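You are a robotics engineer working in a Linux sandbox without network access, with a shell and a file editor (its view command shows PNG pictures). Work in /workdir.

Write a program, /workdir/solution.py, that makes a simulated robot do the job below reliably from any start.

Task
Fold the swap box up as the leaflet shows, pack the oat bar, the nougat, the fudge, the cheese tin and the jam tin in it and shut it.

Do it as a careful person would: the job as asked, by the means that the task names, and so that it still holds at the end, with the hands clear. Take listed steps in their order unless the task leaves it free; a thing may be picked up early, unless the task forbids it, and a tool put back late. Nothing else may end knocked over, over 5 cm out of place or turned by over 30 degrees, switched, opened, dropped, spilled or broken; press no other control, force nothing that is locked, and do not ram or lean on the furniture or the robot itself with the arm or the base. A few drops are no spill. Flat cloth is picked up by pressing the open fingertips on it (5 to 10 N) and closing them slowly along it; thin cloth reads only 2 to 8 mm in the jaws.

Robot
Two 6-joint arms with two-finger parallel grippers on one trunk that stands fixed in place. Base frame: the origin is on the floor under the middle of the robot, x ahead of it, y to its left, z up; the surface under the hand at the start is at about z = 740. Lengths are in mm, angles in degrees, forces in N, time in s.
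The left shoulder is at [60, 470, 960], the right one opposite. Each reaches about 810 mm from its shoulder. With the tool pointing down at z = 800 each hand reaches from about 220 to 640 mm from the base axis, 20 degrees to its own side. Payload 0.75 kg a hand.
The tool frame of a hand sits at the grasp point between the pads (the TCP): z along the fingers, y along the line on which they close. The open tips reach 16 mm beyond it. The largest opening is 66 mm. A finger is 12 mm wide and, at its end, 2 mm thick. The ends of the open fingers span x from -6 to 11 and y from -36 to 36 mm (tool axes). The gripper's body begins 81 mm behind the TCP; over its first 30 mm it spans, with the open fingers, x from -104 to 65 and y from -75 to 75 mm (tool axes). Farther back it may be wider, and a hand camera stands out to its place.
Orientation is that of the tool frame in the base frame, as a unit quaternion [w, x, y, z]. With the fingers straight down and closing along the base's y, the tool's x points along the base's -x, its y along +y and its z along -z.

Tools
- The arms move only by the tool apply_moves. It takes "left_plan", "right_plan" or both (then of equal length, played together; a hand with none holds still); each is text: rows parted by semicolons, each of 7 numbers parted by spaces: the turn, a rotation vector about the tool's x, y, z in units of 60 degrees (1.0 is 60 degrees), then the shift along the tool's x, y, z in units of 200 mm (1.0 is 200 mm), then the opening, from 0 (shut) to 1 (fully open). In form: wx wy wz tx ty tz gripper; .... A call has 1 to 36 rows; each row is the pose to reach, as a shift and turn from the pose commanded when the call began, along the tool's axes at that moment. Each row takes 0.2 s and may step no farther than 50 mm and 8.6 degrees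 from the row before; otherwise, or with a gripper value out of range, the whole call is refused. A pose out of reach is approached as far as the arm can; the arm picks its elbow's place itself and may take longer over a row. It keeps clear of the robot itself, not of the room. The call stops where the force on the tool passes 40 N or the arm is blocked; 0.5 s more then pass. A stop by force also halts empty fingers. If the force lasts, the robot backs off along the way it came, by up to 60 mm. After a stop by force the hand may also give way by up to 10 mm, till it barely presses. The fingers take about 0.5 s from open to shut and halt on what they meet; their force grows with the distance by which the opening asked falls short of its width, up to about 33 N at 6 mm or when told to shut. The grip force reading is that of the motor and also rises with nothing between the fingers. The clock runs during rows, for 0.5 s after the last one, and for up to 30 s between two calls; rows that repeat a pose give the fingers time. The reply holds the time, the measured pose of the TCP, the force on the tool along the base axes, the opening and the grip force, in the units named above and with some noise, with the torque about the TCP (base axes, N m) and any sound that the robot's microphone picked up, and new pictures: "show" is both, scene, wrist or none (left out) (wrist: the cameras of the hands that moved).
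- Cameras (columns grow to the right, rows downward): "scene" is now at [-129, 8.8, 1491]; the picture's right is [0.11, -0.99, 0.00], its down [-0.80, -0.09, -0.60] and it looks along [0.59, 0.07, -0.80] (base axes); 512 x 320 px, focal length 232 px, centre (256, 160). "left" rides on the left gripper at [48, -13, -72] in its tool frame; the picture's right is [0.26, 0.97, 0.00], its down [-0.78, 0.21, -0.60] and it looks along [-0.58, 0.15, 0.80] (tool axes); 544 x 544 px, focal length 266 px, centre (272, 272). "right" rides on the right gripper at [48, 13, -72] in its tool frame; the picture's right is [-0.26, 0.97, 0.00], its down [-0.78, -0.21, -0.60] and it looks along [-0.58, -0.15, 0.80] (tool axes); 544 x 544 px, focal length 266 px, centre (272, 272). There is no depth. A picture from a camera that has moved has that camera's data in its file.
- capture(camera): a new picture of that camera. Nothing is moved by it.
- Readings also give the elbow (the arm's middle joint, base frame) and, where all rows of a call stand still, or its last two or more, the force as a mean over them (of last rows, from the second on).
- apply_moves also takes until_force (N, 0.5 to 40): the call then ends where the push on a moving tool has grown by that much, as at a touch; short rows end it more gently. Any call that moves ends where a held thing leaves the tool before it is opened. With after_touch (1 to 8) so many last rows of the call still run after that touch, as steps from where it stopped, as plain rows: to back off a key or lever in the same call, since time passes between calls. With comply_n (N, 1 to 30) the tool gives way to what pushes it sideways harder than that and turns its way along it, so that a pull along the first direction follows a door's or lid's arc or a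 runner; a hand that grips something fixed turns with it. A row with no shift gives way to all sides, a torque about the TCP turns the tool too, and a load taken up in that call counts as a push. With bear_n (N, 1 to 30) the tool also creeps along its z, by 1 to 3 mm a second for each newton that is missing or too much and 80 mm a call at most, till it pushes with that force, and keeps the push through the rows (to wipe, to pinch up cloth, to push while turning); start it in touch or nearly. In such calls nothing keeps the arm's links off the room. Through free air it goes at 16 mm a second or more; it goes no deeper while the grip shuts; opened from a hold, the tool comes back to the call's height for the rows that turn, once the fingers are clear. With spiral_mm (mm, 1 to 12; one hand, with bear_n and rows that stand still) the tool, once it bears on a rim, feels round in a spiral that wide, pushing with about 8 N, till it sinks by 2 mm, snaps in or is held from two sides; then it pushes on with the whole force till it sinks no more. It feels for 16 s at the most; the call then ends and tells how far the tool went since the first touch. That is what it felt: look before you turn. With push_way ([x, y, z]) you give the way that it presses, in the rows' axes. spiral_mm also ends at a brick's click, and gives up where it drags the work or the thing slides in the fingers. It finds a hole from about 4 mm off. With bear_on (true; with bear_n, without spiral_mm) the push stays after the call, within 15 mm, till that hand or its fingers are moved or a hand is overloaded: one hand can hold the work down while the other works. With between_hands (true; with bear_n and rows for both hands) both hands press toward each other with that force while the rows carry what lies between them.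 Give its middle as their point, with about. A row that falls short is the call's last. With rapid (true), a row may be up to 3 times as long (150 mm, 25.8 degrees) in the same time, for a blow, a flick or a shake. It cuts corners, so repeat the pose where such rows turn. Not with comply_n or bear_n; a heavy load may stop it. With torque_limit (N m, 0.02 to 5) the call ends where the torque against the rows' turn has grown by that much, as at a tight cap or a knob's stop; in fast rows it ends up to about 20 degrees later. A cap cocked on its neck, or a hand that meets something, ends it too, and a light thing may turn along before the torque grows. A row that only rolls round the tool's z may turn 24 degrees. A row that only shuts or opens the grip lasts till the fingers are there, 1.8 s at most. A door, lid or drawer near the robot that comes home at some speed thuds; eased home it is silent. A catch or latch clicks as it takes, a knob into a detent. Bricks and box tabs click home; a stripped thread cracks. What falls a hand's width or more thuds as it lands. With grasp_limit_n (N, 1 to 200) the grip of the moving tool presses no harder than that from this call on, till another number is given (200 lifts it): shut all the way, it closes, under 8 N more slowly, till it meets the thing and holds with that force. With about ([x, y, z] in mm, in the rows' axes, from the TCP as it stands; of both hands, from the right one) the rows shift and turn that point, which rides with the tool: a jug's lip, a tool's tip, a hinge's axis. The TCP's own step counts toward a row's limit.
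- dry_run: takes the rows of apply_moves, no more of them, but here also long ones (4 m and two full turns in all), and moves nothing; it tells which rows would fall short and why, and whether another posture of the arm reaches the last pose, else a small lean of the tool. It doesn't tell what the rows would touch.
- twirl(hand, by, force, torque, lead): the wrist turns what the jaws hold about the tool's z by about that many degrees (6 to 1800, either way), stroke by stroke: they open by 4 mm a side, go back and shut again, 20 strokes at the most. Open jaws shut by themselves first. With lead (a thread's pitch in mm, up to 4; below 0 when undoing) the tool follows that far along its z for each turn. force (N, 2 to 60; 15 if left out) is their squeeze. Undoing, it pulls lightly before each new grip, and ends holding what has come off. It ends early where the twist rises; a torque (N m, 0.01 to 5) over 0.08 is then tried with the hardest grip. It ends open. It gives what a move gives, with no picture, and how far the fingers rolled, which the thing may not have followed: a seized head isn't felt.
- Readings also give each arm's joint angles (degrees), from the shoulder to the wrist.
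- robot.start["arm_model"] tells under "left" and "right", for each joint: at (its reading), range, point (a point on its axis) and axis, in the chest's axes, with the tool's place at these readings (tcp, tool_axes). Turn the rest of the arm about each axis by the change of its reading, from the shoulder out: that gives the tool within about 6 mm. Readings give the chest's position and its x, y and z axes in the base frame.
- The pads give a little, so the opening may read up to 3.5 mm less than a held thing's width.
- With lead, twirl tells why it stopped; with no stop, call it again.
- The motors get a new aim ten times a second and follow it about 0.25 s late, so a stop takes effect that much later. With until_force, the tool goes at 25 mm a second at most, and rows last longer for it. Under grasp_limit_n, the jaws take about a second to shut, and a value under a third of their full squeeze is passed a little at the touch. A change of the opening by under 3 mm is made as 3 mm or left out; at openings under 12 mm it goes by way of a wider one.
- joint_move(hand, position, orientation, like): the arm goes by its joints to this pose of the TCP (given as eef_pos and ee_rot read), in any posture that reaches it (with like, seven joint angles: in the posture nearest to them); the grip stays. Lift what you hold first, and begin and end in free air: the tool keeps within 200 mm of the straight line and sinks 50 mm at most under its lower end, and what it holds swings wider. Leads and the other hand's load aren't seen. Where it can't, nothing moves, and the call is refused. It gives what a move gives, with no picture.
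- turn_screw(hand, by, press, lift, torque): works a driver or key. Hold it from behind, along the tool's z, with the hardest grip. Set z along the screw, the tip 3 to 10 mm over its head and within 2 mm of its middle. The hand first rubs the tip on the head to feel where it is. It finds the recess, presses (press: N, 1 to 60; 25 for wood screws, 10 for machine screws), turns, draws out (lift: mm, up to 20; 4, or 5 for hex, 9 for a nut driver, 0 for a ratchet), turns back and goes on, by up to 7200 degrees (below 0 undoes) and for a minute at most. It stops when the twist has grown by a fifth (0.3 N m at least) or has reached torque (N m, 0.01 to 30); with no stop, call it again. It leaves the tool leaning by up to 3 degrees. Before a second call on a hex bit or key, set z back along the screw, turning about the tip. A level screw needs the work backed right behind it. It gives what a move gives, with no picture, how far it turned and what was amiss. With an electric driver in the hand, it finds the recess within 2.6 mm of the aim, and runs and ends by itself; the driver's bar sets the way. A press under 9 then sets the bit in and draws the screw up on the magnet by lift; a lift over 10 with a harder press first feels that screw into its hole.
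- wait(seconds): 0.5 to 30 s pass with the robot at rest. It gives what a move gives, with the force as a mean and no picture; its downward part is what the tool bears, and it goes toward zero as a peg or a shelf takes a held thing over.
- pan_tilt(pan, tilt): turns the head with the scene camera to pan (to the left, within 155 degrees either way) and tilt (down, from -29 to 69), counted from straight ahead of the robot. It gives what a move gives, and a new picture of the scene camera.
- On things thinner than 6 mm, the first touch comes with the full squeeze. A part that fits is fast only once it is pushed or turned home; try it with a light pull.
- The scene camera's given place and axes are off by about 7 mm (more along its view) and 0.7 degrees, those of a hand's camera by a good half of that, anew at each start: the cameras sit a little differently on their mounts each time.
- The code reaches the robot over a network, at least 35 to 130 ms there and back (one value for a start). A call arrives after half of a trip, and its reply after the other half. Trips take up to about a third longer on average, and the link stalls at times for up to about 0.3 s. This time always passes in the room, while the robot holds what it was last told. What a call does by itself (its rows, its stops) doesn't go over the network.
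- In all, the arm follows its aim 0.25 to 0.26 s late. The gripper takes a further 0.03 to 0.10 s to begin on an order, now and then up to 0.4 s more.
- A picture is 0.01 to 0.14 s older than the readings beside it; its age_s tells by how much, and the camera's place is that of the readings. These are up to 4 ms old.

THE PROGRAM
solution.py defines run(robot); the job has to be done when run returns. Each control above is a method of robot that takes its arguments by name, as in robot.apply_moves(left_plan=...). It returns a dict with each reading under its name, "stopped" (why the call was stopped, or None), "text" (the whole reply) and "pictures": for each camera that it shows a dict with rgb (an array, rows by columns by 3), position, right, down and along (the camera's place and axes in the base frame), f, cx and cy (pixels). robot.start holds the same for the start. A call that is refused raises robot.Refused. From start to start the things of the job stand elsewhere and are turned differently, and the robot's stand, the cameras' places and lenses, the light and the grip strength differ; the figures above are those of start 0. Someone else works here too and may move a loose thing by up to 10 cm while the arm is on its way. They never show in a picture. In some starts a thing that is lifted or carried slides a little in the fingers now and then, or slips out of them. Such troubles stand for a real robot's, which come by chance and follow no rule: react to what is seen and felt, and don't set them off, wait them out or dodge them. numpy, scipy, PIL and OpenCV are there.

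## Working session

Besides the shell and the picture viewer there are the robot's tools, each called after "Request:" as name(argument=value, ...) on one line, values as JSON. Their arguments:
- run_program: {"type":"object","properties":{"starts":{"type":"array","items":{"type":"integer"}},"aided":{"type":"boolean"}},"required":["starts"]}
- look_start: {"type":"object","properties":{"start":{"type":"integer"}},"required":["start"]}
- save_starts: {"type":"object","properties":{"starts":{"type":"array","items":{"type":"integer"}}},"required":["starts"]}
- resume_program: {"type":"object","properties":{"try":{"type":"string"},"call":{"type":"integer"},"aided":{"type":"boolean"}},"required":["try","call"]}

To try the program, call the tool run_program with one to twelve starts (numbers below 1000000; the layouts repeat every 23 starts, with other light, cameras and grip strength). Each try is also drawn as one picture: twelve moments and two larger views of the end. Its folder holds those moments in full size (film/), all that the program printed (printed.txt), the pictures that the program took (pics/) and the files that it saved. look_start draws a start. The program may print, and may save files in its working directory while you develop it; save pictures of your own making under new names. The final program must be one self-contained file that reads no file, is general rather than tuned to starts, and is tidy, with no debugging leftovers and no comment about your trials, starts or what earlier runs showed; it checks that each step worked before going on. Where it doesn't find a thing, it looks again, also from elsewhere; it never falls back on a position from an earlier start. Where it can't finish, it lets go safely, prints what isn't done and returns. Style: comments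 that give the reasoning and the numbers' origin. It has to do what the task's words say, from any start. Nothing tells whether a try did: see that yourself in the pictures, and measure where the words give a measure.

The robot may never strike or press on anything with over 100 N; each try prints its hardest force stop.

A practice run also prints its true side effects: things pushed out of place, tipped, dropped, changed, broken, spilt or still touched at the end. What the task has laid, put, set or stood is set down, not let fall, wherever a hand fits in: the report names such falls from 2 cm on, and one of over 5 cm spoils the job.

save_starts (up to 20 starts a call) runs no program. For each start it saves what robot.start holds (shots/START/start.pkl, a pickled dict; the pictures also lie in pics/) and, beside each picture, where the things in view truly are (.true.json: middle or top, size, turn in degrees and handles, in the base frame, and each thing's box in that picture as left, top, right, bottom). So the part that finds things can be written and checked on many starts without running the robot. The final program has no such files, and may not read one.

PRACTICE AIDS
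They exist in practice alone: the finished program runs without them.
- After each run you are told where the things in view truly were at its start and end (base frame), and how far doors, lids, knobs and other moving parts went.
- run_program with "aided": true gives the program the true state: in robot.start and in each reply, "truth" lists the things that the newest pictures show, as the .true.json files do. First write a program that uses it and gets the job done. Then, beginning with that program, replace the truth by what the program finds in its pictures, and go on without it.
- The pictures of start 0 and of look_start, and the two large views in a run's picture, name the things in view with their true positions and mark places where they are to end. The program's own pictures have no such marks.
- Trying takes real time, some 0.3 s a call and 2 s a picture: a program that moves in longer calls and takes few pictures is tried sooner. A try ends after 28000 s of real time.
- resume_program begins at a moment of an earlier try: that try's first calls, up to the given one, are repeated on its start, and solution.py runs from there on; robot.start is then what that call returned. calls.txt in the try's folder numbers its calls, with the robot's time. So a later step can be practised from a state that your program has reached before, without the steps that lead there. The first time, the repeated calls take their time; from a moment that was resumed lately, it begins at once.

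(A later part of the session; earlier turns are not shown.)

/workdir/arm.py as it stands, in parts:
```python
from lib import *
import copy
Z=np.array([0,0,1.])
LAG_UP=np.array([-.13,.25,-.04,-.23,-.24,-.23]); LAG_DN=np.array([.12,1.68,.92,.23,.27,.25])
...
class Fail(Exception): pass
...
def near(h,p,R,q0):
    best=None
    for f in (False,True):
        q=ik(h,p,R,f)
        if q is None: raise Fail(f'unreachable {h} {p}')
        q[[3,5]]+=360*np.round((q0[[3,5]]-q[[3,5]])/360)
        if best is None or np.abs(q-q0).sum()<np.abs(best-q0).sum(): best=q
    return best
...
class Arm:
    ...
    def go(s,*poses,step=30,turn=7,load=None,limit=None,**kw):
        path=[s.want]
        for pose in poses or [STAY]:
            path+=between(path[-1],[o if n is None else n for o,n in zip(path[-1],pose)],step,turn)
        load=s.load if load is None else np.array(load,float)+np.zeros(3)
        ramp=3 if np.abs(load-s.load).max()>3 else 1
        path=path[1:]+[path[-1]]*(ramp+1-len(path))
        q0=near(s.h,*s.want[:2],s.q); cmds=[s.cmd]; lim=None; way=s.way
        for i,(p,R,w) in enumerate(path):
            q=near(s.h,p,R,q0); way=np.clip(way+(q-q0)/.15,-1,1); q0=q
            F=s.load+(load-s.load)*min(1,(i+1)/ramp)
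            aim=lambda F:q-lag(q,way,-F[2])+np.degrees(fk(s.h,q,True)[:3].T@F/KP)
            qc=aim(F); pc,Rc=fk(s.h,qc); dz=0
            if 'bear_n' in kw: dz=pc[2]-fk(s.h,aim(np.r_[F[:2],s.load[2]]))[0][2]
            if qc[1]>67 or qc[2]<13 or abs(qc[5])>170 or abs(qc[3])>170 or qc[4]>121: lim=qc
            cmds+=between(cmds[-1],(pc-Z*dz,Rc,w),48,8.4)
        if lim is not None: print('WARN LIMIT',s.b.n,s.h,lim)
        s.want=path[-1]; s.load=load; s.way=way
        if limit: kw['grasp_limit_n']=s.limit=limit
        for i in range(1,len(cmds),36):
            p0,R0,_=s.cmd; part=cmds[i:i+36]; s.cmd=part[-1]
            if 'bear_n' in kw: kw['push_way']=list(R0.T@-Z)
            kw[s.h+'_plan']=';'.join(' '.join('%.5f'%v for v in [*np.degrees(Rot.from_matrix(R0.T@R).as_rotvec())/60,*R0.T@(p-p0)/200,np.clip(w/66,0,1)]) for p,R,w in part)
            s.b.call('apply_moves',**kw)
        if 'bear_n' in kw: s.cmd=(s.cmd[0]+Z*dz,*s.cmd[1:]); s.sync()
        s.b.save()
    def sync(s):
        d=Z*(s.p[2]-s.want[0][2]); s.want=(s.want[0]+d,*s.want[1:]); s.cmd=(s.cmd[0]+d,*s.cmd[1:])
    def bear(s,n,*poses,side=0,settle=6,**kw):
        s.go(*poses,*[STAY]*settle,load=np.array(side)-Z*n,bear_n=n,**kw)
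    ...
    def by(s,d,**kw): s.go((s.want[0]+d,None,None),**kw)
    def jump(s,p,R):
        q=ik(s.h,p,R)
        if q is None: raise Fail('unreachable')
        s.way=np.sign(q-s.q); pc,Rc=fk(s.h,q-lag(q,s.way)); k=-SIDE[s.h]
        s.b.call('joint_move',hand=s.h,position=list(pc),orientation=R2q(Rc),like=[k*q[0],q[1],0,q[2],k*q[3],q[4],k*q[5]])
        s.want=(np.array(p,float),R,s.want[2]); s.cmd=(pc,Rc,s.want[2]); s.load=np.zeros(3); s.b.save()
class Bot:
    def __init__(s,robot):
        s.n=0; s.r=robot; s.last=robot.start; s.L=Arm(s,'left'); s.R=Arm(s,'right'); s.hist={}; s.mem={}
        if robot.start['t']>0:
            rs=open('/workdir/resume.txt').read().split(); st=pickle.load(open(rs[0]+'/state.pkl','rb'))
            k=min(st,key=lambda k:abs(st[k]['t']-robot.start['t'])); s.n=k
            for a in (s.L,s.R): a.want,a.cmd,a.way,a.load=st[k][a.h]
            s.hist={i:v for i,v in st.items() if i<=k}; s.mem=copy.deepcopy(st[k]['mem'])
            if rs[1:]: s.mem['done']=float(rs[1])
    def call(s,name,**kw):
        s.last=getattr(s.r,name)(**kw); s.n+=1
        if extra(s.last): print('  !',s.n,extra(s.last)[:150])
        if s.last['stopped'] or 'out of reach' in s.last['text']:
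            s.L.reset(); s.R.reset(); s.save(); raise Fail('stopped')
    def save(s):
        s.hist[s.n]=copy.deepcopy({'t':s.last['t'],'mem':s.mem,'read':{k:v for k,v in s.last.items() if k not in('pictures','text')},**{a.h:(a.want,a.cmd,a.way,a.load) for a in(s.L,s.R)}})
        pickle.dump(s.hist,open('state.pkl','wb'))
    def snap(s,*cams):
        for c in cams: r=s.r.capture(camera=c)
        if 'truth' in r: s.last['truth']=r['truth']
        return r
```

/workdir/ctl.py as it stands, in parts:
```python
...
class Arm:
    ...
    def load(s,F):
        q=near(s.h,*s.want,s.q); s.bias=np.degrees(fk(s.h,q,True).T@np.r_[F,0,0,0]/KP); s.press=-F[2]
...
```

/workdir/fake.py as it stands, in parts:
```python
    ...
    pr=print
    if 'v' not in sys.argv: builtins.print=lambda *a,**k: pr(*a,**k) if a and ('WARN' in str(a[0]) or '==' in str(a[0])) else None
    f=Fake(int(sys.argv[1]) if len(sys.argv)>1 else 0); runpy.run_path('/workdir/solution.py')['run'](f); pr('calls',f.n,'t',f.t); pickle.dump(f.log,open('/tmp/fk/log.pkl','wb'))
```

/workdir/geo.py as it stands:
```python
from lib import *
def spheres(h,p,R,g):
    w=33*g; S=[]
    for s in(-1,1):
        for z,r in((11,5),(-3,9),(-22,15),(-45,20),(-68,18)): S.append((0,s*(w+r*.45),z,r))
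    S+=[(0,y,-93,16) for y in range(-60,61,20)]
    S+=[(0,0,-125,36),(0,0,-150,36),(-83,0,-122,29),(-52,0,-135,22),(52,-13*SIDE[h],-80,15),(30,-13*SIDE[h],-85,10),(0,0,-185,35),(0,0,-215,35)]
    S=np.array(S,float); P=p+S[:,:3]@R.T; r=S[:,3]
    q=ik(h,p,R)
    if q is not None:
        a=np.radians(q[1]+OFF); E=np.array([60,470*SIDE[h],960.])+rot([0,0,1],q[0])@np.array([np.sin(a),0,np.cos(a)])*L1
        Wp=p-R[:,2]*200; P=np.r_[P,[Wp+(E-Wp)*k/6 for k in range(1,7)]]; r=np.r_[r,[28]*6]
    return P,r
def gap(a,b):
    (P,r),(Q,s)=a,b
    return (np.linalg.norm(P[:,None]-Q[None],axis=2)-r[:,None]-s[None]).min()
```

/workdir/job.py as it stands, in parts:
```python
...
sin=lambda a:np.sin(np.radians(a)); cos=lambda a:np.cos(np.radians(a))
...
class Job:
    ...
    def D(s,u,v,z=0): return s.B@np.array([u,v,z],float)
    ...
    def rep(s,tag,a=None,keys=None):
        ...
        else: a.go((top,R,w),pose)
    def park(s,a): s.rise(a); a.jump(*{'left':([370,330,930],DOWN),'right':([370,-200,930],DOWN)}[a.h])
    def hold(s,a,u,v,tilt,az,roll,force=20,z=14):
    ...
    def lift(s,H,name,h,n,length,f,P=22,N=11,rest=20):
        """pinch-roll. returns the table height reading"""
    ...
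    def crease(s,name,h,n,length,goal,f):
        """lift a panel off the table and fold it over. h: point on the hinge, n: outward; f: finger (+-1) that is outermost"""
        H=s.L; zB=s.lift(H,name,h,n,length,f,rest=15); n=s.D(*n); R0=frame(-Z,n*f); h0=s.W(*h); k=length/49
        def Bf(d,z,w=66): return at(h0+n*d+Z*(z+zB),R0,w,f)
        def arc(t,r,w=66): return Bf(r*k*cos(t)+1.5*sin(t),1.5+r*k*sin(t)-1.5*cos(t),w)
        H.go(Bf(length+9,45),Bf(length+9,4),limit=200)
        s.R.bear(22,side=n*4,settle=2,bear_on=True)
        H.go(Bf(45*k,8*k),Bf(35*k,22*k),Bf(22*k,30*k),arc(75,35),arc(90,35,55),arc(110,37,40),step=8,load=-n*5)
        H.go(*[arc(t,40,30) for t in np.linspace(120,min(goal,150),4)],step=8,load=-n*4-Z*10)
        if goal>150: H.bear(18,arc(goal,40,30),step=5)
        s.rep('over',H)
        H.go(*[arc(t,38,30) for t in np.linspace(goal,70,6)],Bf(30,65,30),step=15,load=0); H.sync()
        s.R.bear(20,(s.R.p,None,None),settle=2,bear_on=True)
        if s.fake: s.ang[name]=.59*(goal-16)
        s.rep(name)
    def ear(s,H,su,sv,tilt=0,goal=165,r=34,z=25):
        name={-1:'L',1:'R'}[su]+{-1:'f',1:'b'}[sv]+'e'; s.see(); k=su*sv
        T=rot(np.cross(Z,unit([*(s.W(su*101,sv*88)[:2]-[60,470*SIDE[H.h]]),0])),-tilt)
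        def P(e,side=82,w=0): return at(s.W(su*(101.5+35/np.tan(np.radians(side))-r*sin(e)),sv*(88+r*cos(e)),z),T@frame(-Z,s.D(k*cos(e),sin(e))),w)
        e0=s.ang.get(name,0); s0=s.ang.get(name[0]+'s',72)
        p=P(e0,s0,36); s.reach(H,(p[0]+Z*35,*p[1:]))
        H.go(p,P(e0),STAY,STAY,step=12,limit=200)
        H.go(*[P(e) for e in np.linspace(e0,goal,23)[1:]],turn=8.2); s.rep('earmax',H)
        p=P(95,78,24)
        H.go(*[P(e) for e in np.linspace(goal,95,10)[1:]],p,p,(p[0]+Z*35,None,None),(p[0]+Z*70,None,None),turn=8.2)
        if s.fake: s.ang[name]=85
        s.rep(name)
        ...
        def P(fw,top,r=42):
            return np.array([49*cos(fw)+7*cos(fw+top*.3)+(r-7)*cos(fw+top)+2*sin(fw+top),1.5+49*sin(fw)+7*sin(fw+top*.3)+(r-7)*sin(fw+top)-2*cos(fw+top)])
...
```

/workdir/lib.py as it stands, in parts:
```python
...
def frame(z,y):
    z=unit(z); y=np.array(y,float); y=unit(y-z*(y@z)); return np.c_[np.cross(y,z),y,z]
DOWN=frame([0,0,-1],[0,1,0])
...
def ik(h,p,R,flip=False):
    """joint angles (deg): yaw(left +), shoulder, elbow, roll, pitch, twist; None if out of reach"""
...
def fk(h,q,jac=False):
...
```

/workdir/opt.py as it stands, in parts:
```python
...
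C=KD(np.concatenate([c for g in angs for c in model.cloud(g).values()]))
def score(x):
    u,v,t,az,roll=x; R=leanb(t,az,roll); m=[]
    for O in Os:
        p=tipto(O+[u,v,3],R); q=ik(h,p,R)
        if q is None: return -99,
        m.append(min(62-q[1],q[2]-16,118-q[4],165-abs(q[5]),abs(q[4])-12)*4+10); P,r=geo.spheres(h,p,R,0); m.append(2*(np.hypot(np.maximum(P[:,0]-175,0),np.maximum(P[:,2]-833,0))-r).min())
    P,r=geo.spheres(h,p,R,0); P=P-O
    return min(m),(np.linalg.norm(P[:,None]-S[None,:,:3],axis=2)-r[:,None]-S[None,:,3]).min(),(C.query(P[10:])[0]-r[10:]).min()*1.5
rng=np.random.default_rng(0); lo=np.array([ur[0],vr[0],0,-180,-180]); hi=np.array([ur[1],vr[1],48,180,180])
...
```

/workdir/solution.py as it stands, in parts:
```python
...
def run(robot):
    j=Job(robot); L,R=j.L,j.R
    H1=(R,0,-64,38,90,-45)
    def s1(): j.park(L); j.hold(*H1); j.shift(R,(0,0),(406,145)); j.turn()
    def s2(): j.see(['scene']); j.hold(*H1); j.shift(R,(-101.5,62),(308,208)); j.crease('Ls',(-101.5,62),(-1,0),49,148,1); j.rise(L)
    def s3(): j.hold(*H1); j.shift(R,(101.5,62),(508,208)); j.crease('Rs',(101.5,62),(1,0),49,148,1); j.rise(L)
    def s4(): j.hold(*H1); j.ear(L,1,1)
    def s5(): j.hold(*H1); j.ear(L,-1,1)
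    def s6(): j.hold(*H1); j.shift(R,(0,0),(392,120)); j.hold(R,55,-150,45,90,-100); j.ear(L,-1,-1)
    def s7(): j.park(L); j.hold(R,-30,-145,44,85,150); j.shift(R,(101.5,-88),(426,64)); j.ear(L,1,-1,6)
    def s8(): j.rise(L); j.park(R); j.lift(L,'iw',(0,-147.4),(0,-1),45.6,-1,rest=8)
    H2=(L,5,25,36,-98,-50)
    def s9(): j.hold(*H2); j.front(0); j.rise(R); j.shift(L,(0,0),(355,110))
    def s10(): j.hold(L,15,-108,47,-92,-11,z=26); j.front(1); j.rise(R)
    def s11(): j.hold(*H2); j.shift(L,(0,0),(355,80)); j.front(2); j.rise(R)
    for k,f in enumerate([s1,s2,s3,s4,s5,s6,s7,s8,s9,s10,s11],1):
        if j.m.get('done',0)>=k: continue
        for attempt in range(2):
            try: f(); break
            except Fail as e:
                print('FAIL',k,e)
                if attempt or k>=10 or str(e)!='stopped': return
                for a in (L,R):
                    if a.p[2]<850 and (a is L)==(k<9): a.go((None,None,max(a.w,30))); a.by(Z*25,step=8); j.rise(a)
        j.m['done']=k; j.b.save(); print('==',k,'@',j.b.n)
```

Request:
resume_program(try="runs/040_start0", call=208, aided=true)

```text
start 0: the program crashed; ended at 435 s after 31 calls; force stops 0; side effects: none; picture: runs/043_start0/film.png
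truly, at the start (base frame, mm): swap box middle [438.0, 59.0, 741.0], turned 7.0 degrees; oat bar middle [308.0, -228.0, 749.0], turned -107.0 degrees; swap box inside top [438.0, 61.0, 743.0], turned 7.0 degrees; nougat middle [391.0, -214.0, 749.0], turned -106.0 degrees; fudge middle [455.0, -247.0, 748.0], turned -93.0 degrees; cheese tin middle [252.0, -349.0, 749.0], turned -81.0 degrees; jam tin middle [475.0, -328.0, 749.0], turned -88.0 degrees; swap box left side middle [313.0, 44.0, 741.0], turned to 0.0 degrees (shut 90.0, open 0.0); swap box left front ear middle [327.0, -73.0, 741.0], turned to -0.0 degrees (shut 90.0, open 0.0); swap box front wall middle [452.0, -56.0, 741.0], turned to -0.0 degrees (shut 90.0, open 0.0); swap box wall top middle [455.0, -84.0, 741.0], turned to -0.0 degrees (shut 90.0, open 0.0); swap box left back ear middle [299.0, 159.0, 741.0], turned to 0.0 degrees (shut 90.0, open 0.0); swap box inner wall middle [459.0, -111.0, 741.0], turned to 0.0 degrees (shut 90.0, open 0.0); swap box back wall middle [424.0, 175.0, 741.0], turned to -0.0 degrees (shut 90.0, open 0.0); swap box right side middle [563.0, 74.0, 741.0], turned to 0.0 degrees (shut 90.0, open 0.0); swap box right front ear middle [577.0, -42.0, 741.0], turned to -0.0 degrees (shut 90.0, open 0.0)
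truly, at the end (base frame, mm): swap box middle [358.0, 108.0, 742.0], turned -19.0 degrees; oat bar middle [308.0, -228.0, 749.0], turned -107.0 degrees; swap box inside top [358.0, 109.0, 743.0], turned -19.0 degrees; nougat middle [393.0, -212.0, 749.0], turned -106.0 degrees; fudge middle [455.0, -247.0, 748.0], turned -93.0 degrees; cheese tin middle [252.0, -349.0, 749.0], turned -81.0 degrees; jam tin middle [475.0, -328.0, 749.0], turned -88.0 degrees; swap box inner wall middle [308.0, -39.0, 786.0], turned to 22.1 degrees (shut 90.0, open 0.0); swap box left front ear middle [250.0, 45.0, 774.0], turned to 79.5 degrees (shut 90.0, open 0.0); swap box wall top middle [314.0, -24.0, 765.0], turned to 7.7 degrees (shut 90.0, open 0.0); swap box front wall middle [322.0, 0.0, 752.0], turned to 25.6 degrees (shut 90.0, open 0.0); swap box right back ear middle [467.0, 168.0, 773.0], turned to 81.4 degrees (shut 90.0, open 0.0); swap box right front ear middle [406.0, -6.0, 774.0], turned to 81.9 degrees (shut 90.0, open 0.0); swap box left back ear middle [308.0, 224.0, 773.0], turned to 77.6 degrees (shut 90.0, open 0.0); swap box right side middle [462.0, 73.0, 765.0], turned to 71.0 degrees (shut 90.0, open 0.0); swap box back wall middle [395.0, 218.0, 742.0], turned to -0.0 degrees (shut 90.0, open 0.0)
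truly, parts that move: swap box left side turns from 90 (shut) to 0 (open) degrees: 0 at the start, 0 to 140.8 on the way, 71 at the end; swap box left front ear turns from 90 (shut) to 0 (open) degrees: -0 at the start, -9.9 to 155.7 on the way, 79.5 at the end; swap box front wall turns from 90 (shut) to 0 (open) degrees: -0 at the start, -4 to 65.4 on the way, 25.6 at the end; swap box wall top turns from 90 (shut) to 0 (open) degrees: -0 at the start, -0.8 to 20.7 on the way, 7.7 at the end; swap box left back ear turns from 90 (shut) to 0 (open) degrees: 0 at the start, -9.9 to 149.6 on the way, 77.6 at the end; swap box inner wall turns from 90 (shut) to 0 (open) degrees: 0 at the start, -0.1 to 46.7 on the way, 22.1 at the end; swap box back wall turns from 90 (shut) to 0 (open) degrees: -0 at the start, -10.8 to 2.5 on the way, -0 at the end; swap box right side turns from 90 (shut) to 0 (open) degrees: 0 at the start, 0 to 138 on the way, 71 at the end
#217 table0.9 e[-3 -3  0] F[-1 -2  4] w0 box 364,189,-19 wt=4 iw=13
#218 up1 e[ 1 -3  3] F[ -1 -16   4] w0 box 365,189,-19 fw=4 wt=21 iw=47
#219 up2 e[2 0 5] F[ -2 -15   2] w0 box 365,189,-19 fw=65 wt=19 iw=43
#220 front  box 365,189,-19 fw=29 wt=8 iw=22
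  WARN left body near Lbe 2 at shifted
#229 shifted e[ 3 -2  0] F[-1  3 21] w0 box 355,102,-19 fw=26
  WARN left body near Lbe 2 at shifted
#234 shifted e[1 0 0] F[-6  4 24] w0 box 358,108,-19 
== 9 @ 234
Traceback (most recent call last):
  File "solution.py", line 21, in run
    try: f(); break
         ~^^
  File "solution.py", line 16, in s10
    def s10(): j.hold(L,15,-108,47,-92,-11,z=26); j.front(1); j.rise(R)
               ~~~~~~^^^^^^^^^^^^^^^^^^^^^^^^^^^
  File "/workdir/job.py", line 47, in hold
    if np.linalg.norm(a.tip()-s.W(u,v,3))>12 or np.abs(a.R-R).max()>.15: s.reach(a,at(s.W(u,v,z),R)); a.land(8 if z<20 else 16)
                                                                         ~~~~~~~^^^^^^^^^^^^^^^^^^^^
  File "/workdir/job.py", line 42, in reach
    if np.abs(q-a.q).max()>40: a.jump(top,R); a.go((None,None,w),pose)
                               ~~~~~~^^^^^^^
  File "/workdir/arm.py", line 85, in jump
    s.b.call('joint_move',hand=s.h,position=list(pc),orientation=R2q(Rc),like=[k*q[0],q[1],0,q[2],k*q[3],q[4],k*q[5]])
    ~~~~~~~~^^^^^^^^^^^^^^^^^^^^^^^^^^^^^^^^^^^^^^^^^^^^^^^^^^^^^^^^^^^^^^^^^^^^^^^^^^^^^^^^^^^^^^^^^^^^^^^^^^^^^^^^^^
  File "/workdir/arm.py", line 97, in call
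    s.last=getattr(s.r,name)(**kw); s.n+=1
           ~~~~~~~~~~~~~~~~~^^^^^^
Refused: it found no way there; nothing moved
```

```bash
cd /workdir; python3 - <<'E'
s=open('arm.py').read()
a=s.index("    def jump("); b=s.index("class Bot:")
s=s[:a]+'''    def jump(s,p,R,w=None):
        q1=ik(s.h,p,R); q0=near(s.h,*s.want[:2],s.q)
        if q1 is None: raise Fail('unreachable')
        n=int(np.abs(q1-q0).max()/15)+1; low=min(p[2],s.want[0][2]); way=[fk(s.h,q0+(q1-q0)*k/n) for k in range(1,n+1)]
        s.go(*[(np.r_[a[:2],max(a[2],low)],b,w) for a,b in way],step=45,turn=8,load=0)
'''+s[b:]
open('arm.py','w').write(s)
s=open('job.py').read()
s=s.replace("""        if np.abs(q-a.q).max()>40: a.jump(top,R); a.go((None,None,w),pose)
        else: a.go((top,R,w),pose)
""","""        a.jump(top,R,w); a.go(pose)
""")
open('job.py','w').write(s)
E
sed -i 's/H2=(L,5,25,36,-98,-50)/H2=(L,5,15,30,-92,-50)/' solution.py; python3 fake.py 0 | sed 's/np.float64//g' | grep -B1 -A1 WARN | head -30; echo /workdir/runs/043_start0 9 > resume.txt; tail -3 runs/043_start0/calls.txt
```

```text
== 9 @ 213
  WARN call 225 {'hands': (14.0)}
  WARN call 226 {'hands': (14.0)}
== 10 @ 228
  WARN left body near Lbe 6 at shifted
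== 11 @ 251
236 432.2 s apply_moves
237 433.4 s apply_moves
238 434.6 s apply_moves
```

Request:
resume_program(try="runs/043_start0", call=235, aided=true)

```text
start 0: the program ran to its end; ended at 438 s after 5 calls; force stops 1, the hardest at 40 N; side effects: none; picture: runs/044_start0/film.png
truly, at the start (base frame, mm): swap box middle [438.0, 59.0, 741.0], turned 7.0 degrees; oat bar middle [308.0, -228.0, 749.0], turned -107.0 degrees; swap box inside top [438.0, 61.0, 743.0], turned 7.0 degrees; nougat middle [391.0, -214.0, 749.0], turned -106.0 degrees; fudge middle [455.0, -247.0, 748.0], turned -93.0 degrees; cheese tin middle [252.0, -349.0, 749.0], turned -81.0 degrees; jam tin middle [475.0, -328.0, 749.0], turned -88.0 degrees; swap box left side middle [313.0, 44.0, 741.0], turned to 0.0 degrees (shut 90.0, open 0.0); swap box left front ear middle [327.0, -73.0, 741.0], turned to -0.0 degrees (shut 90.0, open 0.0); swap box front wall middle [452.0, -56.0, 741.0], turned to -0.0 degrees (shut 90.0, open 0.0); swap box wall top middle [455.0, -84.0, 741.0], turned to -0.0 degrees (shut 90.0, open 0.0); swap box left back ear middle [299.0, 159.0, 741.0], turned to 0.0 degrees (shut 90.0, open 0.0); swap box inner wall middle [459.0, -111.0, 741.0], turned to 0.0 degrees (shut 90.0, open 0.0); swap box back wall middle [424.0, 175.0, 741.0], turned to -0.0 degrees (shut 90.0, open 0.0); swap box right side middle [563.0, 74.0, 741.0], turned to 0.0 degrees (shut 90.0, open 0.0); swap box right front ear middle [577.0, -42.0, 741.0], turned to -0.0 degrees (shut 90.0, open 0.0)
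truly, at the end (base frame, mm): swap box middle [358.0, 108.0, 741.0], turned -19.0 degrees; oat bar middle [308.0, -228.0, 749.0], turned -107.0 degrees; swap box inside top [358.0, 109.0, 743.0], turned -19.0 degrees; nougat middle [393.0, -212.0, 749.0], turned -106.0 degrees; fudge middle [455.0, -247.0, 748.0], turned -93.0 degrees; cheese tin middle [252.0, -349.0, 749.0], turned -81.0 degrees; jam tin middle [475.0, -328.0, 749.0], turned -88.0 degrees; swap box right front ear middle [406.0, -6.0, 774.0], turned to 81.9 degrees (shut 90.0, open 0.0); swap box inner wall middle [308.0, -39.0, 786.0], turned to 22.1 degrees (shut 90.0, open 0.0); swap box wall top middle [314.0, -24.0, 765.0], turned to 7.7 degrees (shut 90.0, open 0.0); swap box front wall middle [322.0, 0.0, 752.0], turned to 25.6 degrees (shut 90.0, open 0.0); swap box left front ear middle [250.0, 46.0, 774.0], turned to 79.5 degrees (shut 90.0, open 0.0); swap box right side middle [462.0, 73.0, 765.0], turned to 71.0 degrees (shut 90.0, open 0.0); swap box left side middle [254.0, 143.0, 765.0], turned to 71.0 degrees (shut 90.0, open 0.0); swap box left back ear middle [308.0, 224.0, 773.0], turned to 77.6 degrees (shut 90.0, open 0.0); swap box back wall middle [395.0, 218.0, 742.0], turned to 0.0 degrees (shut 90.0, open 0.0)
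truly, parts that move: swap box left side turns from 90 (shut) to 0 (open) degrees: 0 at the start, 0 to 71.4 on the way, 71 at the end; swap box left front ear turns from 90 (shut) to 0 (open) degrees: -0 at the start, -0 to 80.1 on the way, 79.5 at the end; swap box front wall turns from 90 (shut) to 0 (open) degrees: -0 at the start, -0.3 to 65.4 on the way, 25.6 at the end; swap box wall top turns from 90 (shut) to 0 (open) degrees: -0 at the start, -0 to 20.7 on the way, 7.7 at the end; swap box left back ear turns from 90 (shut) to 0 (open) degrees: 0 at the start, 0 to 77.6 on the way, 77.6 at the end; swap box inner wall turns from 90 (shut) to 0 (open) degrees: 0 at the start, 0 to 46.7 on the way, 22.1 at the end; swap box back wall turns from 90 (shut) to 0 (open) degrees: -0 at the start, -0 to 0.2 on the way, 0 at the end; swap box right side turns from 90 (shut) to 0 (open) degrees: 0 at the start, 0 to 71.3 on the way, 71 at the end
  ! 239 stopped in row 3 (left hand): the force on the tool passed its limit at 40 N (the readings are from after the stop) (hand on the other arm); the comma
FAIL 10 stopped
```

```bash
cd /workdir; python3 - <<'E'
from job import *
st=pickle.load(open('runs/044_start0/state.pkl','rb'))
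for k in sorted(st)[-4:]:
    r=st[k]['read']; S=[geo.spheres(h,np.array(r[h+'_eef_pos']),q2R(r[h+'_ee_rot']),r[h+'_grip_width']/66) for h in SIDE]
    (P,a),(Q,b)=S; D=np.linalg.norm(P[:,None]-Q[None],axis=2)-a[:,None]-b[None]; i,j=np.unravel_index(D.argmin(),D.shape)
    print(k,[(r[h+'_eef_pos'],q2R(r[h+'_ee_rot'])[:,2].round(2)) for h in SIDE],'gap',D.min().round(),i,j,st[k]['left'][0][0])
E
```

```text
236 [([376.1, 137.4, 784.8], array([-0.1, -0.6, -0.8])), ([314.0, 30.5, 875.0], array([ 0.1,  0.4, -0.9]))] gap 105.0 10 7 [374.9 139.2 783.1]
237 [([375.6, 138.5, 866.1], array([-0.1, -0.6, -0.8])), ([314.0, 30.6, 875.2], array([ 0.1,  0.4, -0.9]))] gap 88.0 10 16 [374.9 139.2 865. ]
238 [([354.6, 19.6, 865.0], array([ 0. , -0.7, -0.7])), ([317.2, 27.8, 874.8], array([ 0.1,  0.4, -0.9]))] gap 5.0 3 7 [337.8  12.8 865. ]
239 [([360.1, -1.2, 831.3], array([ 0. , -0.8, -0.6])), ([312.2, 9.8, 841.3], array([ 0.1,  0.3, -0.9]))] gap 10.0 19 16 [360.1  -1.2 831.3]
```

```bash
cd /workdir; python3 - <<'E'
s=open('arm.py').read()
s=s.replace("import copy\n","import copy,geo\n")
s=s.replace("        q0=near(s.h,*s.want[:2],s.q); cmds=[s.cmd]","""        if s.gap(path)<min(0,s.gap([s.want])-2): raise Fail('hands')
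        q0=near(s.h,*s.want[:2],s.q); cmds=[s.cmd]""")
s=s.replace("    def sync(s):","""    other=property(lambda s:s.b.R if s is s.b.L else s.b.L)
    def gap(s,path):
        o=s.other; O=geo.spheres(o.h,o.p,o.R,o.w/66)
        return min(geo.gap(geo.spheres(s.h,p,R,w/66),O) for p,R,w in path)
    def sync(s):""")
open('arm.py','w').write(s)
s=open('job.py').read()
s=s.replace("        a.jump(top,R,w); a.go(pose)","        if a.other.load[2]>-1 and a.gap([(top,R,w),pose])<100: s.park(a.other)\n        a.jump(top,R,w); a.go(pose)")
s=s.replace("'right':([370,-200,930],DOWN)","'right':([370,-220,900],DOWN)")
open('job.py','w').write(s)
E
python3 fake.py 0 | sed 's/np.float64//g' | grep -B1 -A1 -E "WARN|FAIL" | head -30
```

```text
== 9 @ 218
  WARN call 231 {'hands': (14.0)}
  WARN call 232 {'hands': (14.0)}
== 10 @ 234
  WARN left body near Lbe 6 at shifted
== 11 @ 257
```

Request:
resume_program(try="runs/043_start0", call=235, aided=true)

```text
start 0: the program ran to its end; ended at 495 s after 44 calls; force stops 1, the hardest at 40 N; side effects: swap box is still touched; swap box inner is still touched; picture: runs/045_start0/film.png
truly, at the start (base frame, mm): swap box middle [438.0, 59.0, 741.0], turned 7.0 degrees; oat bar middle [308.0, -228.0, 749.0], turned -107.0 degrees; swap box inside top [438.0, 61.0, 743.0], turned 7.0 degrees; nougat middle [391.0, -214.0, 749.0], turned -106.0 degrees; fudge middle [455.0, -247.0, 748.0], turned -93.0 degrees; cheese tin middle [252.0, -349.0, 749.0], turned -81.0 degrees; jam tin middle [475.0, -328.0, 749.0], turned -88.0 degrees; swap box left side middle [313.0, 44.0, 741.0], turned to 0.0 degrees (shut 90.0, open 0.0); swap box left front ear middle [327.0, -73.0, 741.0], turned to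 -0.0 degrees (shut 90.0, open 0.0); swap box front wall middle [452.0, -56.0, 741.0], turned to -0.0 degrees (shut 90.0, open 0.0); swap box wall top middle [455.0, -84.0, 741.0], turned to -0.0 degrees (shut 90.0, open 0.0); swap box left back ear middle [299.0, 159.0, 741.0], turned to 0.0 degrees (shut 90.0, open 0.0); swap box inner wall middle [459.0, -111.0, 741.0], turned to 0.0 degrees (shut 90.0, open 0.0); swap box back wall middle [424.0, 175.0, 741.0], turned to -0.0 degrees (shut 90.0, open 0.0); swap box right side middle [563.0, 74.0, 741.0], turned to 0.0 degrees (shut 90.0, open 0.0); swap box right front ear middle [577.0, -42.0, 741.0], turned to -0.0 degrees (shut 90.0, open 0.0)
truly, at the end (base frame, mm): swap box middle [358.0, 80.0, 741.0], turned -19.0 degrees; oat bar middle [308.0, -228.0, 749.0], turned -107.0 degrees; swap box inside top [359.0, 82.0, 743.0], turned -19.0 degrees; nougat middle [393.0, -212.0, 749.0], turned -106.0 degrees; fudge middle [455.0, -247.0, 748.0], turned -93.0 degrees; cheese tin middle [252.0, -349.0, 749.0], turned -81.0 degrees; jam tin middle [475.0, -328.0, 749.0], turned -88.0 degrees; swap box wall top middle [331.0, -2.0, 794.0], turned to 11.5 degrees (shut 90.0, open 0.0); swap box inner wall middle [339.0, 22.0, 799.0], turned to 68.8 degrees (shut 90.0, open 0.0); swap box front wall middle [330.0, -5.0, 766.0], turned to 95.0 degrees (shut 90.0, open 0.0); swap box back wall middle [395.0, 190.0, 741.0], turned to 0.0 degrees (shut 90.0, open 0.0); swap box left front ear middle [256.0, 36.0, 772.0], turned to 117.1 degrees (shut 90.0, open 0.0); swap box right back ear middle [465.0, 142.0, 772.0], turned to 81.3 degrees (shut 90.0, open 0.0); swap box right side middle [460.0, 46.0, 765.0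], turned to 75.3 degrees (shut 90.0, open 0.0); swap box left back ear middle [310.0, 196.0, 772.0], turned to 77.5 degrees (shut 90.0, open 0.0); swap box left side middle [256.0, 115.0, 765.0], turned to 74.5 degrees (shut 90.0, open 0.0)
truly, parts that move: swap box left side turns from 90 (shut) to 0 (open) degrees: 0 at the start, 0 to 76.8 on the way, 74.5 at the end; swap box left front ear turns from 90 (shut) to 0 (open) degrees: -0 at the start, -0 to 118.4 on the way, 117.1 at the end; swap box front wall turns from 90 (shut) to 0 (open) degrees: -0 at the start, -0 to 95 on the way, 95 at the end; swap box wall top turns from 90 (shut) to 0 (open) degrees: -0 at the start, -0 to 20.3 on the way, 11.5 at the end; swap box left back ear turns from 90 (shut) to 0 (open) degrees: 0 at the start, 0 to 77.6 on the way, 77.5 at the end; swap box inner wall turns from 90 (shut) to 0 (open) degrees: 0 at the start, 0 to 124.5 on the way, 68.8 at the end; swap box back wall turns from 90 (shut) to 0 (open) degrees: -0 at the start, -1.4 to 0.2 on the way, 0 at the end; swap box right side turns from 90 (shut) to 0 (open) degrees: 0 at the start, 0 to 76.7 on the way, 75.3 at the end
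#246 top1 e[ 0 -2  5] F[ -2 -12   3] w0 box 358,108,-19 fw=1 wt=20 iw=92
#248 top2 e[ 0 -3  1] F[ 0 -5  6] w0 box 358,108,-19 wt=16 iw=124
#249 front  box 358,108,-19 wt=8 iw=64
== 10 @ 250
#262 shifted e[0 0 0] F[-3  1 21] w0 box 356,79,-19 fw=13
#265 under e[ 0 -4  4] F[-1 -6  4] w66 box 356,78,-19 
#266 up e[-1 -3  3] F[ -2 -12   7] w66 box 356,78,-19 Ls=70 Lfe=87 fw=80
#270 down1 e[ 2  6 13] F[ 2  7 14] w36 box 356,78,-19 Rs=75 Ls=75 Lfe=110 fw=94 iw=72
#274 down2 e[ 3 10 29] F[ -4 -20  33] w27 box 356,79,-19 Rs=77 Ls=77 Lfe=112 iw=76
  ! 275 stopped in row 6 (right hand): the force on the tool passed its limit at 40 N (the readings are from after the stop); the commanded pose is now the me
FAIL 11 stopped
```

```bash
cd /workdir; for r in 025 028 029; do echo "--- $r"; grep -nE "s=1[3-6][0-9]" runs/${r}_start*/printed.txt | cut -c1-210 | head -8; done; grep -n "arc\|def \|load" runs/025_start0/solution.py | cut -c1-200 | tail -14
```

```text
--- 025
16:fold 23 A [-8.  25.8] B [-73.9  26.2] [-16.3  10.5   8.4] 65.9 box[445, 63, 741]y3t0 Lbe=-5 Ls=138 Lfe=-5
18:fold 25 A [-2.2 23. ] B [-68.4  23.6] [-19.6  14.7  21.8] 66.2 box[445, 63, 741]y3t0 Lbe=-24 Ls=147 Lfe=-24
20:fold 27 A [ 4.7 16.4] B [-61.4  16.4] [-19.   12.8  26.4] 66.2 box[446, 62, 741]y3t0 Lbe=-78 Ls=161 Lfe=-78
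--- 028
12:#48 over e[-1.3 -1.5  0.7] F[11 -6  3] w30 box[396, 105, 741]y8t0 Rs=135 Rbe=-1 Rfe=-1
--- 029
9:#51 over e[-1.8  3.5  1.3] F[-11   8  18] w31 box[412, 114, 741]y1t0 Lbe=-10 Ls=141 Lfe=-10
10:#52 flat e[-2.7  3.5  4.8] F[-10  11  32] w30 box[412, 114, 741]y1t0 Lbe=-34 Ls=149 Lfe=-34
17:#84 over e[-1.1 -0.7  2. ] F[ 8 -3  7] w31 box[377, 118, 741]y5t0 Rs=134 Lfe=-20 Ls=78
18:#85 flat e[ 5.7 -1.1  3.5] F[ 3 -2 19] w31 box[377, 118, 741]y5t0 Rs=139 Rbe=-7 Rfe=-7 Lfe=-20 Ls=78
3:def run(robot):
13:    def rep(t): print(t,b.n,'A',(B.T@(H.p+H.R@[0,-H.w/2,16]-O))[[0,2]],'B',(B.T@(H.p+H.R@[0,H.w/2,16]-O))[[0,2]],H.F,H.w,tr(b.last))
16:    Rr.jump(tipto(W(20,-65,100),RH),RH); Rr.go(tipto(W(20,-65,15),RH),g=0); Rr.go(tipto(W(20,-65,3),RH),step=8); Rr.load([0,0,-14]); Rr.go(); Rr.rep('hold')
18:    H.go(A(-91,20,-1.6),RR(-1.6)); H.go(A(-91,3,-1.6),step=8); H.load([0,0,-8]); H.go(); rep('press')
20:    w=H.w; uA=(B.T@(H.p+H.R@[0,-H.w/2,16]-O))[0]; H.load([0,0,-14])
27:    def arc(th,r=38): t=np.radians(th); return Bf(-101.5-r*np.cos(t)-1.5*np.sin(t),1.5+r*np.sin(t)-1.5*np.cos(t))
28:    Rr.load([-6,0,-22]); Rr.go()
30:    H.load([5,0,0]); H.via([(Bf(-146,8),R0,1),(Bf(-136,22),R0,1),(Bf(-123,30),R0,1)],step=8); rep('up')
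33:        H.load([6,0,-3 if th>125 else 0])
34:        H.via([(arc(t,34 if t<100 else 38),R0,1) for t in np.linspace(t0+10,th,6)],step=8); rep('fold'); H.bias*=0
36:        H.via([(arc(t,36),R0,1) for t in np.linspace(th,max(t2,45),6)]+[(arc(max(t2,45),36)-D(10,0,0),R0,1)],step=15); rep('  back')
```

```bash
cd /workdir
python3 - <<'E'
s=open('job.py').read()
s=s.replace("""        if goal>150: H.bear(18,arc(goal,40,30),step=5)
""","""        if goal>150:
            s.rep('over',H)
            for n_,t in ((18,152),(24,158),(28,goal),(30,goal)):
                H.bear(n_,(np.r_[arc(t,42,30)[0][:2],H.want[0][2]],None,None),step=3,settle=6); s.rep('press',H)
                if s.fake or s.ang[name]>goal-3: break
            H.bear(10,settle=4)
""")
s=s.replace("if s.fake: s.ang[name]=.59*(goal-16)","if s.fake: s.ang.update({name:.59*(goal-16),name[0]+'fe':-37,name[0]+'be':-37})")
s=s.replace("H.go(*[P(e) for e in np.linspace(e0,goal,23)[1:]],turn=8.2)","H.go(*[P(e) for e in np.linspace(e0,goal,int((goal-e0)/6.5))[1:]],turn=8.2,load=-Z*3)")
s=s.replace("(p[0]+Z*70,None,None),turn=8.2)","(p[0]+Z*70,None,None),turn=8.2,load=0)")
s=s.replace("def P(e,side=82,w=0)","def P(e,side=85,w=0)").replace("p=P(95,78,24)","p=P(95,84,24)")
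open('job.py','w').write(s)
E
sed -i 's/49,148,1/49,163,1/g' solution.py; python3 fake.py 0 | sed 's/np.float64//g' | head -30
```

```text
== 1 @ 22
== 2 @ 57
== 3 @ 100
== 4 @ 114
WARN LIMIT 124 left [ -43.3    2.6  127.    -0.2   50.  -170.4]
WARN LIMIT 125 left [ -43.3    9.8  129.8   -0.2   40.  -170.4]
WARN LIMIT 126 left [ -43.4   15.4  130.9   -0.2   32.9 -170.6]
== 5 @ 129
== 6 @ 158
WARN LIMIT 174 left [ -48.2   47.9   50.7   -0.2   74.4 -175.4]
  WARN call 175 {'joint left': array([ -48.,   48.,   51.,   -0.,   73., -175.])}
WARN LIMIT 175 left [ -48.2   51.1   55.3   -0.2   67.1 -175.4]
  WARN call 176 {'joint left': array([ -48.,   52.,   56.,   -0.,   66., -175.])}
WARN LIMIT 176 left [ -48.1   54.2   55.2   -0.2   63.4 -175.2]
  WARN call 177 {'joint left': array([ -48.,   55.,   55.,   -0.,   63., -175.])}
== 7 @ 179
== 8 @ 204
== 9 @ 222
  WARN call 235 {'hands': (14.0)}
  WARN call 236 {'hands': (14.0)}
== 10 @ 238
== 11 @ 261
calls 261 t 460.49999999998727
```

```bash
cd /workdir; python3 - <<'E'
s=open('job.py').read()
s=s.replace("T@frame(-Z,s.D(k*cos(e),sin(e))),w)","T@frame(-Z,s.D(k*cos(max(e,-20)),sin(max(e,-20)))),w)")
open('job.py','w').write(s)
E
python3 fake.py 0 | sed 's/np.float64//g' | tr '\n' ' '; G="dict(Ls=85,Rs=85,Lfe=82,Lbe=80,Rbe=80"; python3 opt.py right 175 179 '(-80,60)' '(-80,-40)' "[$G,Rfe=-37),$G,Rfe=82)]" & python3 opt.py right 154 158 '(-60,80)' '(-80,-40)' "[$G,Rfe=-37)]"; wait
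```

```text
== 1 @ 22 == 2 @ 57 == 3 @ 100 == 4 @ 114 == 5 @ 129 == 6 @ 158 == 7 @ 179 == 8 @ 204 == 9 @ 222   WARN call 235 {'hands': (14.0)}   WARN call 236 {'hands': (14.0)} == 10 @ 238 == 11 @ 261 calls 261 t 458.2999999999874 [[324. 152. 740.]] 1349
[-49. -80.  28.  52.  91.] [36.  31.4 44. ]
[-28. -78.  30.  23.  67.] [38.7 27.4 26.1]
[-80. -70.  10.  81. -68.] [40.4 40.5 50.6]
[-34. -79.  27.  17.  63.] [28.2 27.8 28.1]
[-80. -75.  22.  87. -68.] [40.9 41.1 60.2]
[[392. 120. 740.]] 1317
[  79.  -80.   47.   80. -171.] [29.5 32.2 31.9]
[  44.  -77.   48.   98. -150.] [22.  24.6 38. ]
[ 80. -80.  48.  79. 168.] [30.5 31.1 36.4]
[  41.  -80.   48.   95. -175.] [28.9 29.  36.2]
[ 53. -80.  48.  89. 127.] [31.1 29.3 34.6]
```

```bash
cd /workdir; python3 - <<'E'
s=open('opt.py').read()
s=s.replace("def score(x):","C2=KD((lambda c:c[c[:,2]>8])(C.data))\ndef score(x):")
s=s.replace("(C.query(P[10:])[0]-r[10:]).min()*1.5","(C.query(P[10:])[0]-r[10:]).min()*1.5,(C2.query(P[:10])[0]-r[:10]).min()*2.5")
open('opt.py','w').write(s)
E
G="dict(Ls=85,Rs=85,Lfe=82,Lbe=80,Rbe=80"; python3 opt.py right 175 179 '(-80,60)' '(-80,-20)' "[$G,Rfe=-37),$G,Rfe=82)]" & python3 opt.py right 154 158 '(-60,70)' '(-78,-40)' "[$G,Rfe=-37)]"; wait
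```

```text
[[392. 120. 740.]] 1317
[  68.  -78.   48.   83. -167.] [30.2 29.9 30.1 57.1]
[  33.  -78.   48.  101. -155.] [ 22.9  22.7  37.4 113.7]
[ 64. -78.  48.  87. 150.] [28.1 27.9 36.6 59.9]
[ 50. -78.  46.  93. 106.] [26.3 27.8 29.9 93.3]
[ 53. -78.  48.  90. 120.] [28.5 30.1 30.4 86.1]
[[324. 152. 740.]] 1349
[-31. -51.  26.  18.  80.] [19.1 18.9 21.7 26.7]
[-59. -26.  24.  81. -67.] [36.9 29.3 28.6 41.8]
[-45. -45.  20.  32.  86.] [21.5 17.4 34.8 31.6]
[-61. -46.  15.  47.   2.] [23.8 24.1 31.9 26. ]
[ -62.  -40.   14.   55. -103.] [20.  21.8 48.3 33.8]
```

```bash
cd /workdir; sed -i 's/j.hold(R,55,-150,45,90,-100)/j.hold(R,50,-76,46,93,106)/; s/j.hold(R,-30,-145,44,85,150)/j.hold(R,-59,-28,25,81,-67)/' solution.py; python3 fake.py 0 | sed 's/np.float64//g' | tr '\n' ' '; echo /workdir/runs/040_start0 > resume.txt
```

```text
== 1 @ 22 == 2 @ 57 == 3 @ 100 == 4 @ 114 == 5 @ 129 == 6 @ 157 == 7 @ 178 calls 182 t 326.59999999999263 
```

```bash
cd /workdir; sed -i "s/('WARN' in str(a\[0\])/('WARN' in str(a[0]) or 'FAIL' in str(a[0])/" fake.py; python3 fake.py 0 | sed 's/np.float64//g' | tail -3
```

```text
== 7 @ 178
FAIL 8 hands
calls 182 t 326.59999999999263
```

```bash
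cd /workdir; sed -i 's/def s8(): j.rise(L); j.park(R)/def s8(): j.park(L); j.park(R)/' solution.py; python3 fake.py 0 | sed 's/np.float64//g' | tr '\n' ' '; sed -n 22,23p runs/040_start0/calls.txt
```

```text
== 1 @ 22 == 2 @ 57 == 3 @ 100 == 4 @ 114 == 5 @ 129 == 6 @ 157 == 7 @ 178 == 8 @ 204 == 9 @ 222   WARN call 235 {'hands': (14.0)}   WARN call 236 {'hands': (14.0)} == 10 @ 238 == 11 @ 261 calls 261 t 459.29999999998734 22 38.6 s apply_moves
23 38.6 s capture
```

Request:
resume_program(try="runs/040_start0", call=22, aided=true)

```text
start 0: the program ran to its end; ended at 335 s after 160 calls; force stops 2, the hardest at 40 N; side effects: swap box is still touched; picture: runs/046_start0/film.png
truly, at the start (base frame, mm): swap box middle [438.0, 59.0, 741.0], turned 7.0 degrees; oat bar middle [308.0, -228.0, 749.0], turned -107.0 degrees; swap box inside top [438.0, 61.0, 743.0], turned 7.0 degrees; nougat middle [391.0, -214.0, 749.0], turned -106.0 degrees; fudge middle [455.0, -247.0, 748.0], turned -93.0 degrees; cheese tin middle [252.0, -349.0, 749.0], turned -81.0 degrees; jam tin middle [475.0, -328.0, 749.0], turned -88.0 degrees; swap box left side middle [313.0, 44.0, 741.0], turned to 0.0 degrees (shut 90.0, open 0.0); swap box left front ear middle [327.0, -73.0, 741.0], turned to -0.0 degrees (shut 90.0, open 0.0); swap box front wall middle [452.0, -56.0, 741.0], turned to -0.0 degrees (shut 90.0, open 0.0); swap box wall top middle [455.0, -84.0, 741.0], turned to -0.0 degrees (shut 90.0, open 0.0); swap box left back ear middle [299.0, 159.0, 741.0], turned to 0.0 degrees (shut 90.0, open 0.0); swap box inner wall middle [459.0, -111.0, 741.0], turned to 0.0 degrees (shut 90.0, open 0.0); swap box back wall middle [424.0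, 175.0, 741.0], turned to -0.0 degrees (shut 90.0, open 0.0); swap box right side middle [563.0, 74.0, 741.0], turned to 0.0 degrees (shut 90.0, open 0.0); swap box right front ear middle [577.0, -42.0, 741.0], turned to -0.0 degrees (shut 90.0, open 0.0)
truly, at the end (base frame, mm): swap box middle [402.0, 130.0, 741.0], turned 5.0 degrees; oat bar middle [308.0, -228.0, 749.0], turned -107.0 degrees; swap box inside top [402.0, 132.0, 743.0], turned 5.0 degrees; nougat middle [391.0, -214.0, 749.0], turned -106.0 degrees; fudge middle [455.0, -247.0, 748.0], turned -93.0 degrees; cheese tin middle [252.0, -349.0, 749.0], turned -81.0 degrees; jam tin middle [475.0, -328.0, 749.0], turned -88.0 degrees; swap box front wall middle [413.0, 14.0, 742.0], turned to 0.6 degrees (shut 90.0, open 0.0); swap box wall top middle [415.0, -13.0, 742.0], turned to 0.2 degrees (shut 90.0, open 0.0); swap box inner wall middle [418.0, -41.0, 742.0], turned to -0.0 degrees (shut 90.0, open 0.0); swap box right front ear middle [533.0, 31.0, 766.0], turned to -41.5 degrees (shut 90.0, open 0.0); swap box left front ear middle [304.0, 4.0, 766.0], turned to -13.3 degrees (shut 90.0, open 0.0); swap box right side middle [504.0, 139.0, 766.0], turned to 89.6 degrees (shut 90.0, open 0.0); swap box left side middle [301.0, 121.0, 766.0], turned to 88.7 degrees (shut 90.0, open 0.0); swap box right back ear middle [468.0, 229.0, 766.0], turned to 80.5 degrees (shut 90.0, open 0.0); swap box left back ear middle [319.0, 218.0, 767.0], turned to 76.8 degrees (shut 90.0, open 0.0)
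truly, parts that move: swap box left side turns from 90 (shut) to 0 (open) degrees: 0 at the start, 0 to 161.5 on the way, 88.7 at the end; swap box left front ear turns from 90 (shut) to 0 (open) degrees: -0 at the start, -78.8 to 1.4 on the way, -13.3 at the end; swap box front wall turns from 90 (shut) to 0 (open) degrees: -0 at the start, -0 to 2.4 on the way, 0.6 at the end; swap box wall top turns from 90 (shut) to 0 (open) degrees: -0 at the start, -0 to 0.2 on the way, 0.2 at the end; swap box left back ear turns from 90 (shut) to 0 (open) degrees: 0 at the start, -78.8 to 147.1 on the way, 76.8 at the end; swap box inner wall turns from 90 (shut) to 0 (open) degrees: 0 at the start, 0 to 0 on the way, -0 at the end; swap box back wall turns from 90 (shut) to 0 (open) degrees: -0 at the start, -0.2 to 0.2 on the way, -0 at the end; swap box right side turns from 90 (shut) to 0 (open) degrees: 0 at the start, 0 to 161.5 on the way, 89.6 at the end
#30 shifted e[0 0 0] F[ 3  3 21] w0 box 412,149,0 
zA3.8 zB1.5
#46 roll h1.1 A[-9.8  3.4] B[55.4  2.4] > A-9 B48 > A[-9.4  3.4] B[47.4  1.2] > A-9 w56 > A[-8.5  6.2] e[ 1 -2  0] F[-7  5 34] w52 box 413,149,0 Ls=53
#53 over e[-4 -1  1] F[-11   5  18] w31 box 414,149,-0 Ls=141 Lfe=-11 Lbe=-11
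#54 press e[-5  0  0] F[-3  2 19] w30 box 414,149,-0 Ls=147 Lfe=-28 Lbe=-28
#55 press e[-4  0  0] F[ 0 -1 19] w29 box 414,149,-0 Ls=159 Lfe=-69 Lbe=-69
#56 press e[-4 -1  0] F[-5  3 36] w30 box 414,149,-0 Ls=162 Lfe=-79 Lbe=-79
#57 over e[-4 -1  0] F[-5  4 12] w30 box 414,149,-0 Lfe=-77 Lbe=-77
#59 Ls  box 414,149,-0 Ls=93 Lfe=-41 Lbe=-41
== 2 @ 60
#67 shifted e[ 0 -2  0] F[ 2  3 22] w0 box 409,145,-1 
zA3.5 zB0.7
#85 roll h1.1 A[-8.8  3.7] B[56.6  1.9] > A-9 B50 > A[-8.9  3.7] B[49.3  0.8] > A-9 w58 > A[-6.1  5.1] e[-4 -7  0] F[-9  5 27] w40 box 410,145,-1 Rs=8
#97 roll h1.1 A[-10.    3.7] B[55.1  2.1] > A-10 B49 > A[-10.1   3.7] B[48.5  0.9] > A-10 w58 > A[-3.2  5.7] e[ 3 -7  0] F[ 1 -1 21] w49 box 409,145,-1 Rs=60
#104 over e[ 3 -7  5] F[10 -4 10] w31 box 407,146,1 Rs=138 Rfe=-6 Rbe=-6
#105 press e[ 3 -7  0] F[ 4 -3 18] w30 box 407,146,1 Rs=145 Rfe=-24 Rbe=-24
#106 press e[ 1 -7  0] F[ 3 -2 21] w30 box 407,146,1 Rs=160 Rfe=-71 Rbe=-71
#107 press e[ 2 -7  0] F[-4  1 34] w30 box 407,146,1 Rs=162 Rfe=-79 Rbe=-79
#108 over e[ 2 -7  0] F[ 2 -1 16] w30 box 408,146,1 
#110 Rs  box 408,146,1 Rs=89 Rfe=-42 Rbe=-42
== 3 @ 111
#116 earmax e[1 6 9] F[-17  14  18] w2 box 411,146,-1 Rs=87 Rbe=155
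#117 Rbe  box 413,145,-2 Rs=90 Rbe=81
== 4 @ 117
  ! 123 stopped in row 16 (left hand): the force on the tool passed its limit at 40 N (the readings are from after the stop); the commanded pose is now the me
FAIL 5 stopped
#131 earmax e[12 13  9] F[ 1  5 11] w4 box 411,144,-1 Ls=88 Lbe=147
#132 Lbe  box 412,144,-1 Ls=91 Lbe=77
== 5 @ 132
#139 shifted e[4 6 0] F[ 0 -1 23] w0 box 402,131,-2 
#145 shifted e[4 6 0] F[-2 -4 24] w0 box 398,128,-3 
  ! 158 stopped in row 17 (left hand): the arm was blocked; the commanded pose is now the measured one
FAIL 6 stopped
#174 shifted e[5 3 0] F[ 1  1 20] w0 box 401,127,5 Ls=89 Lfe=-13
#180 shifted e[4 4 0] F[ 0  0 23] w0 box 399,126,5 
  ! 181 stopped in row 3 (right hand): the force on the tool passed its limit at 40 N (the readings are from after the stop); the commanded pose is now the me
FAIL 6 stopped
```

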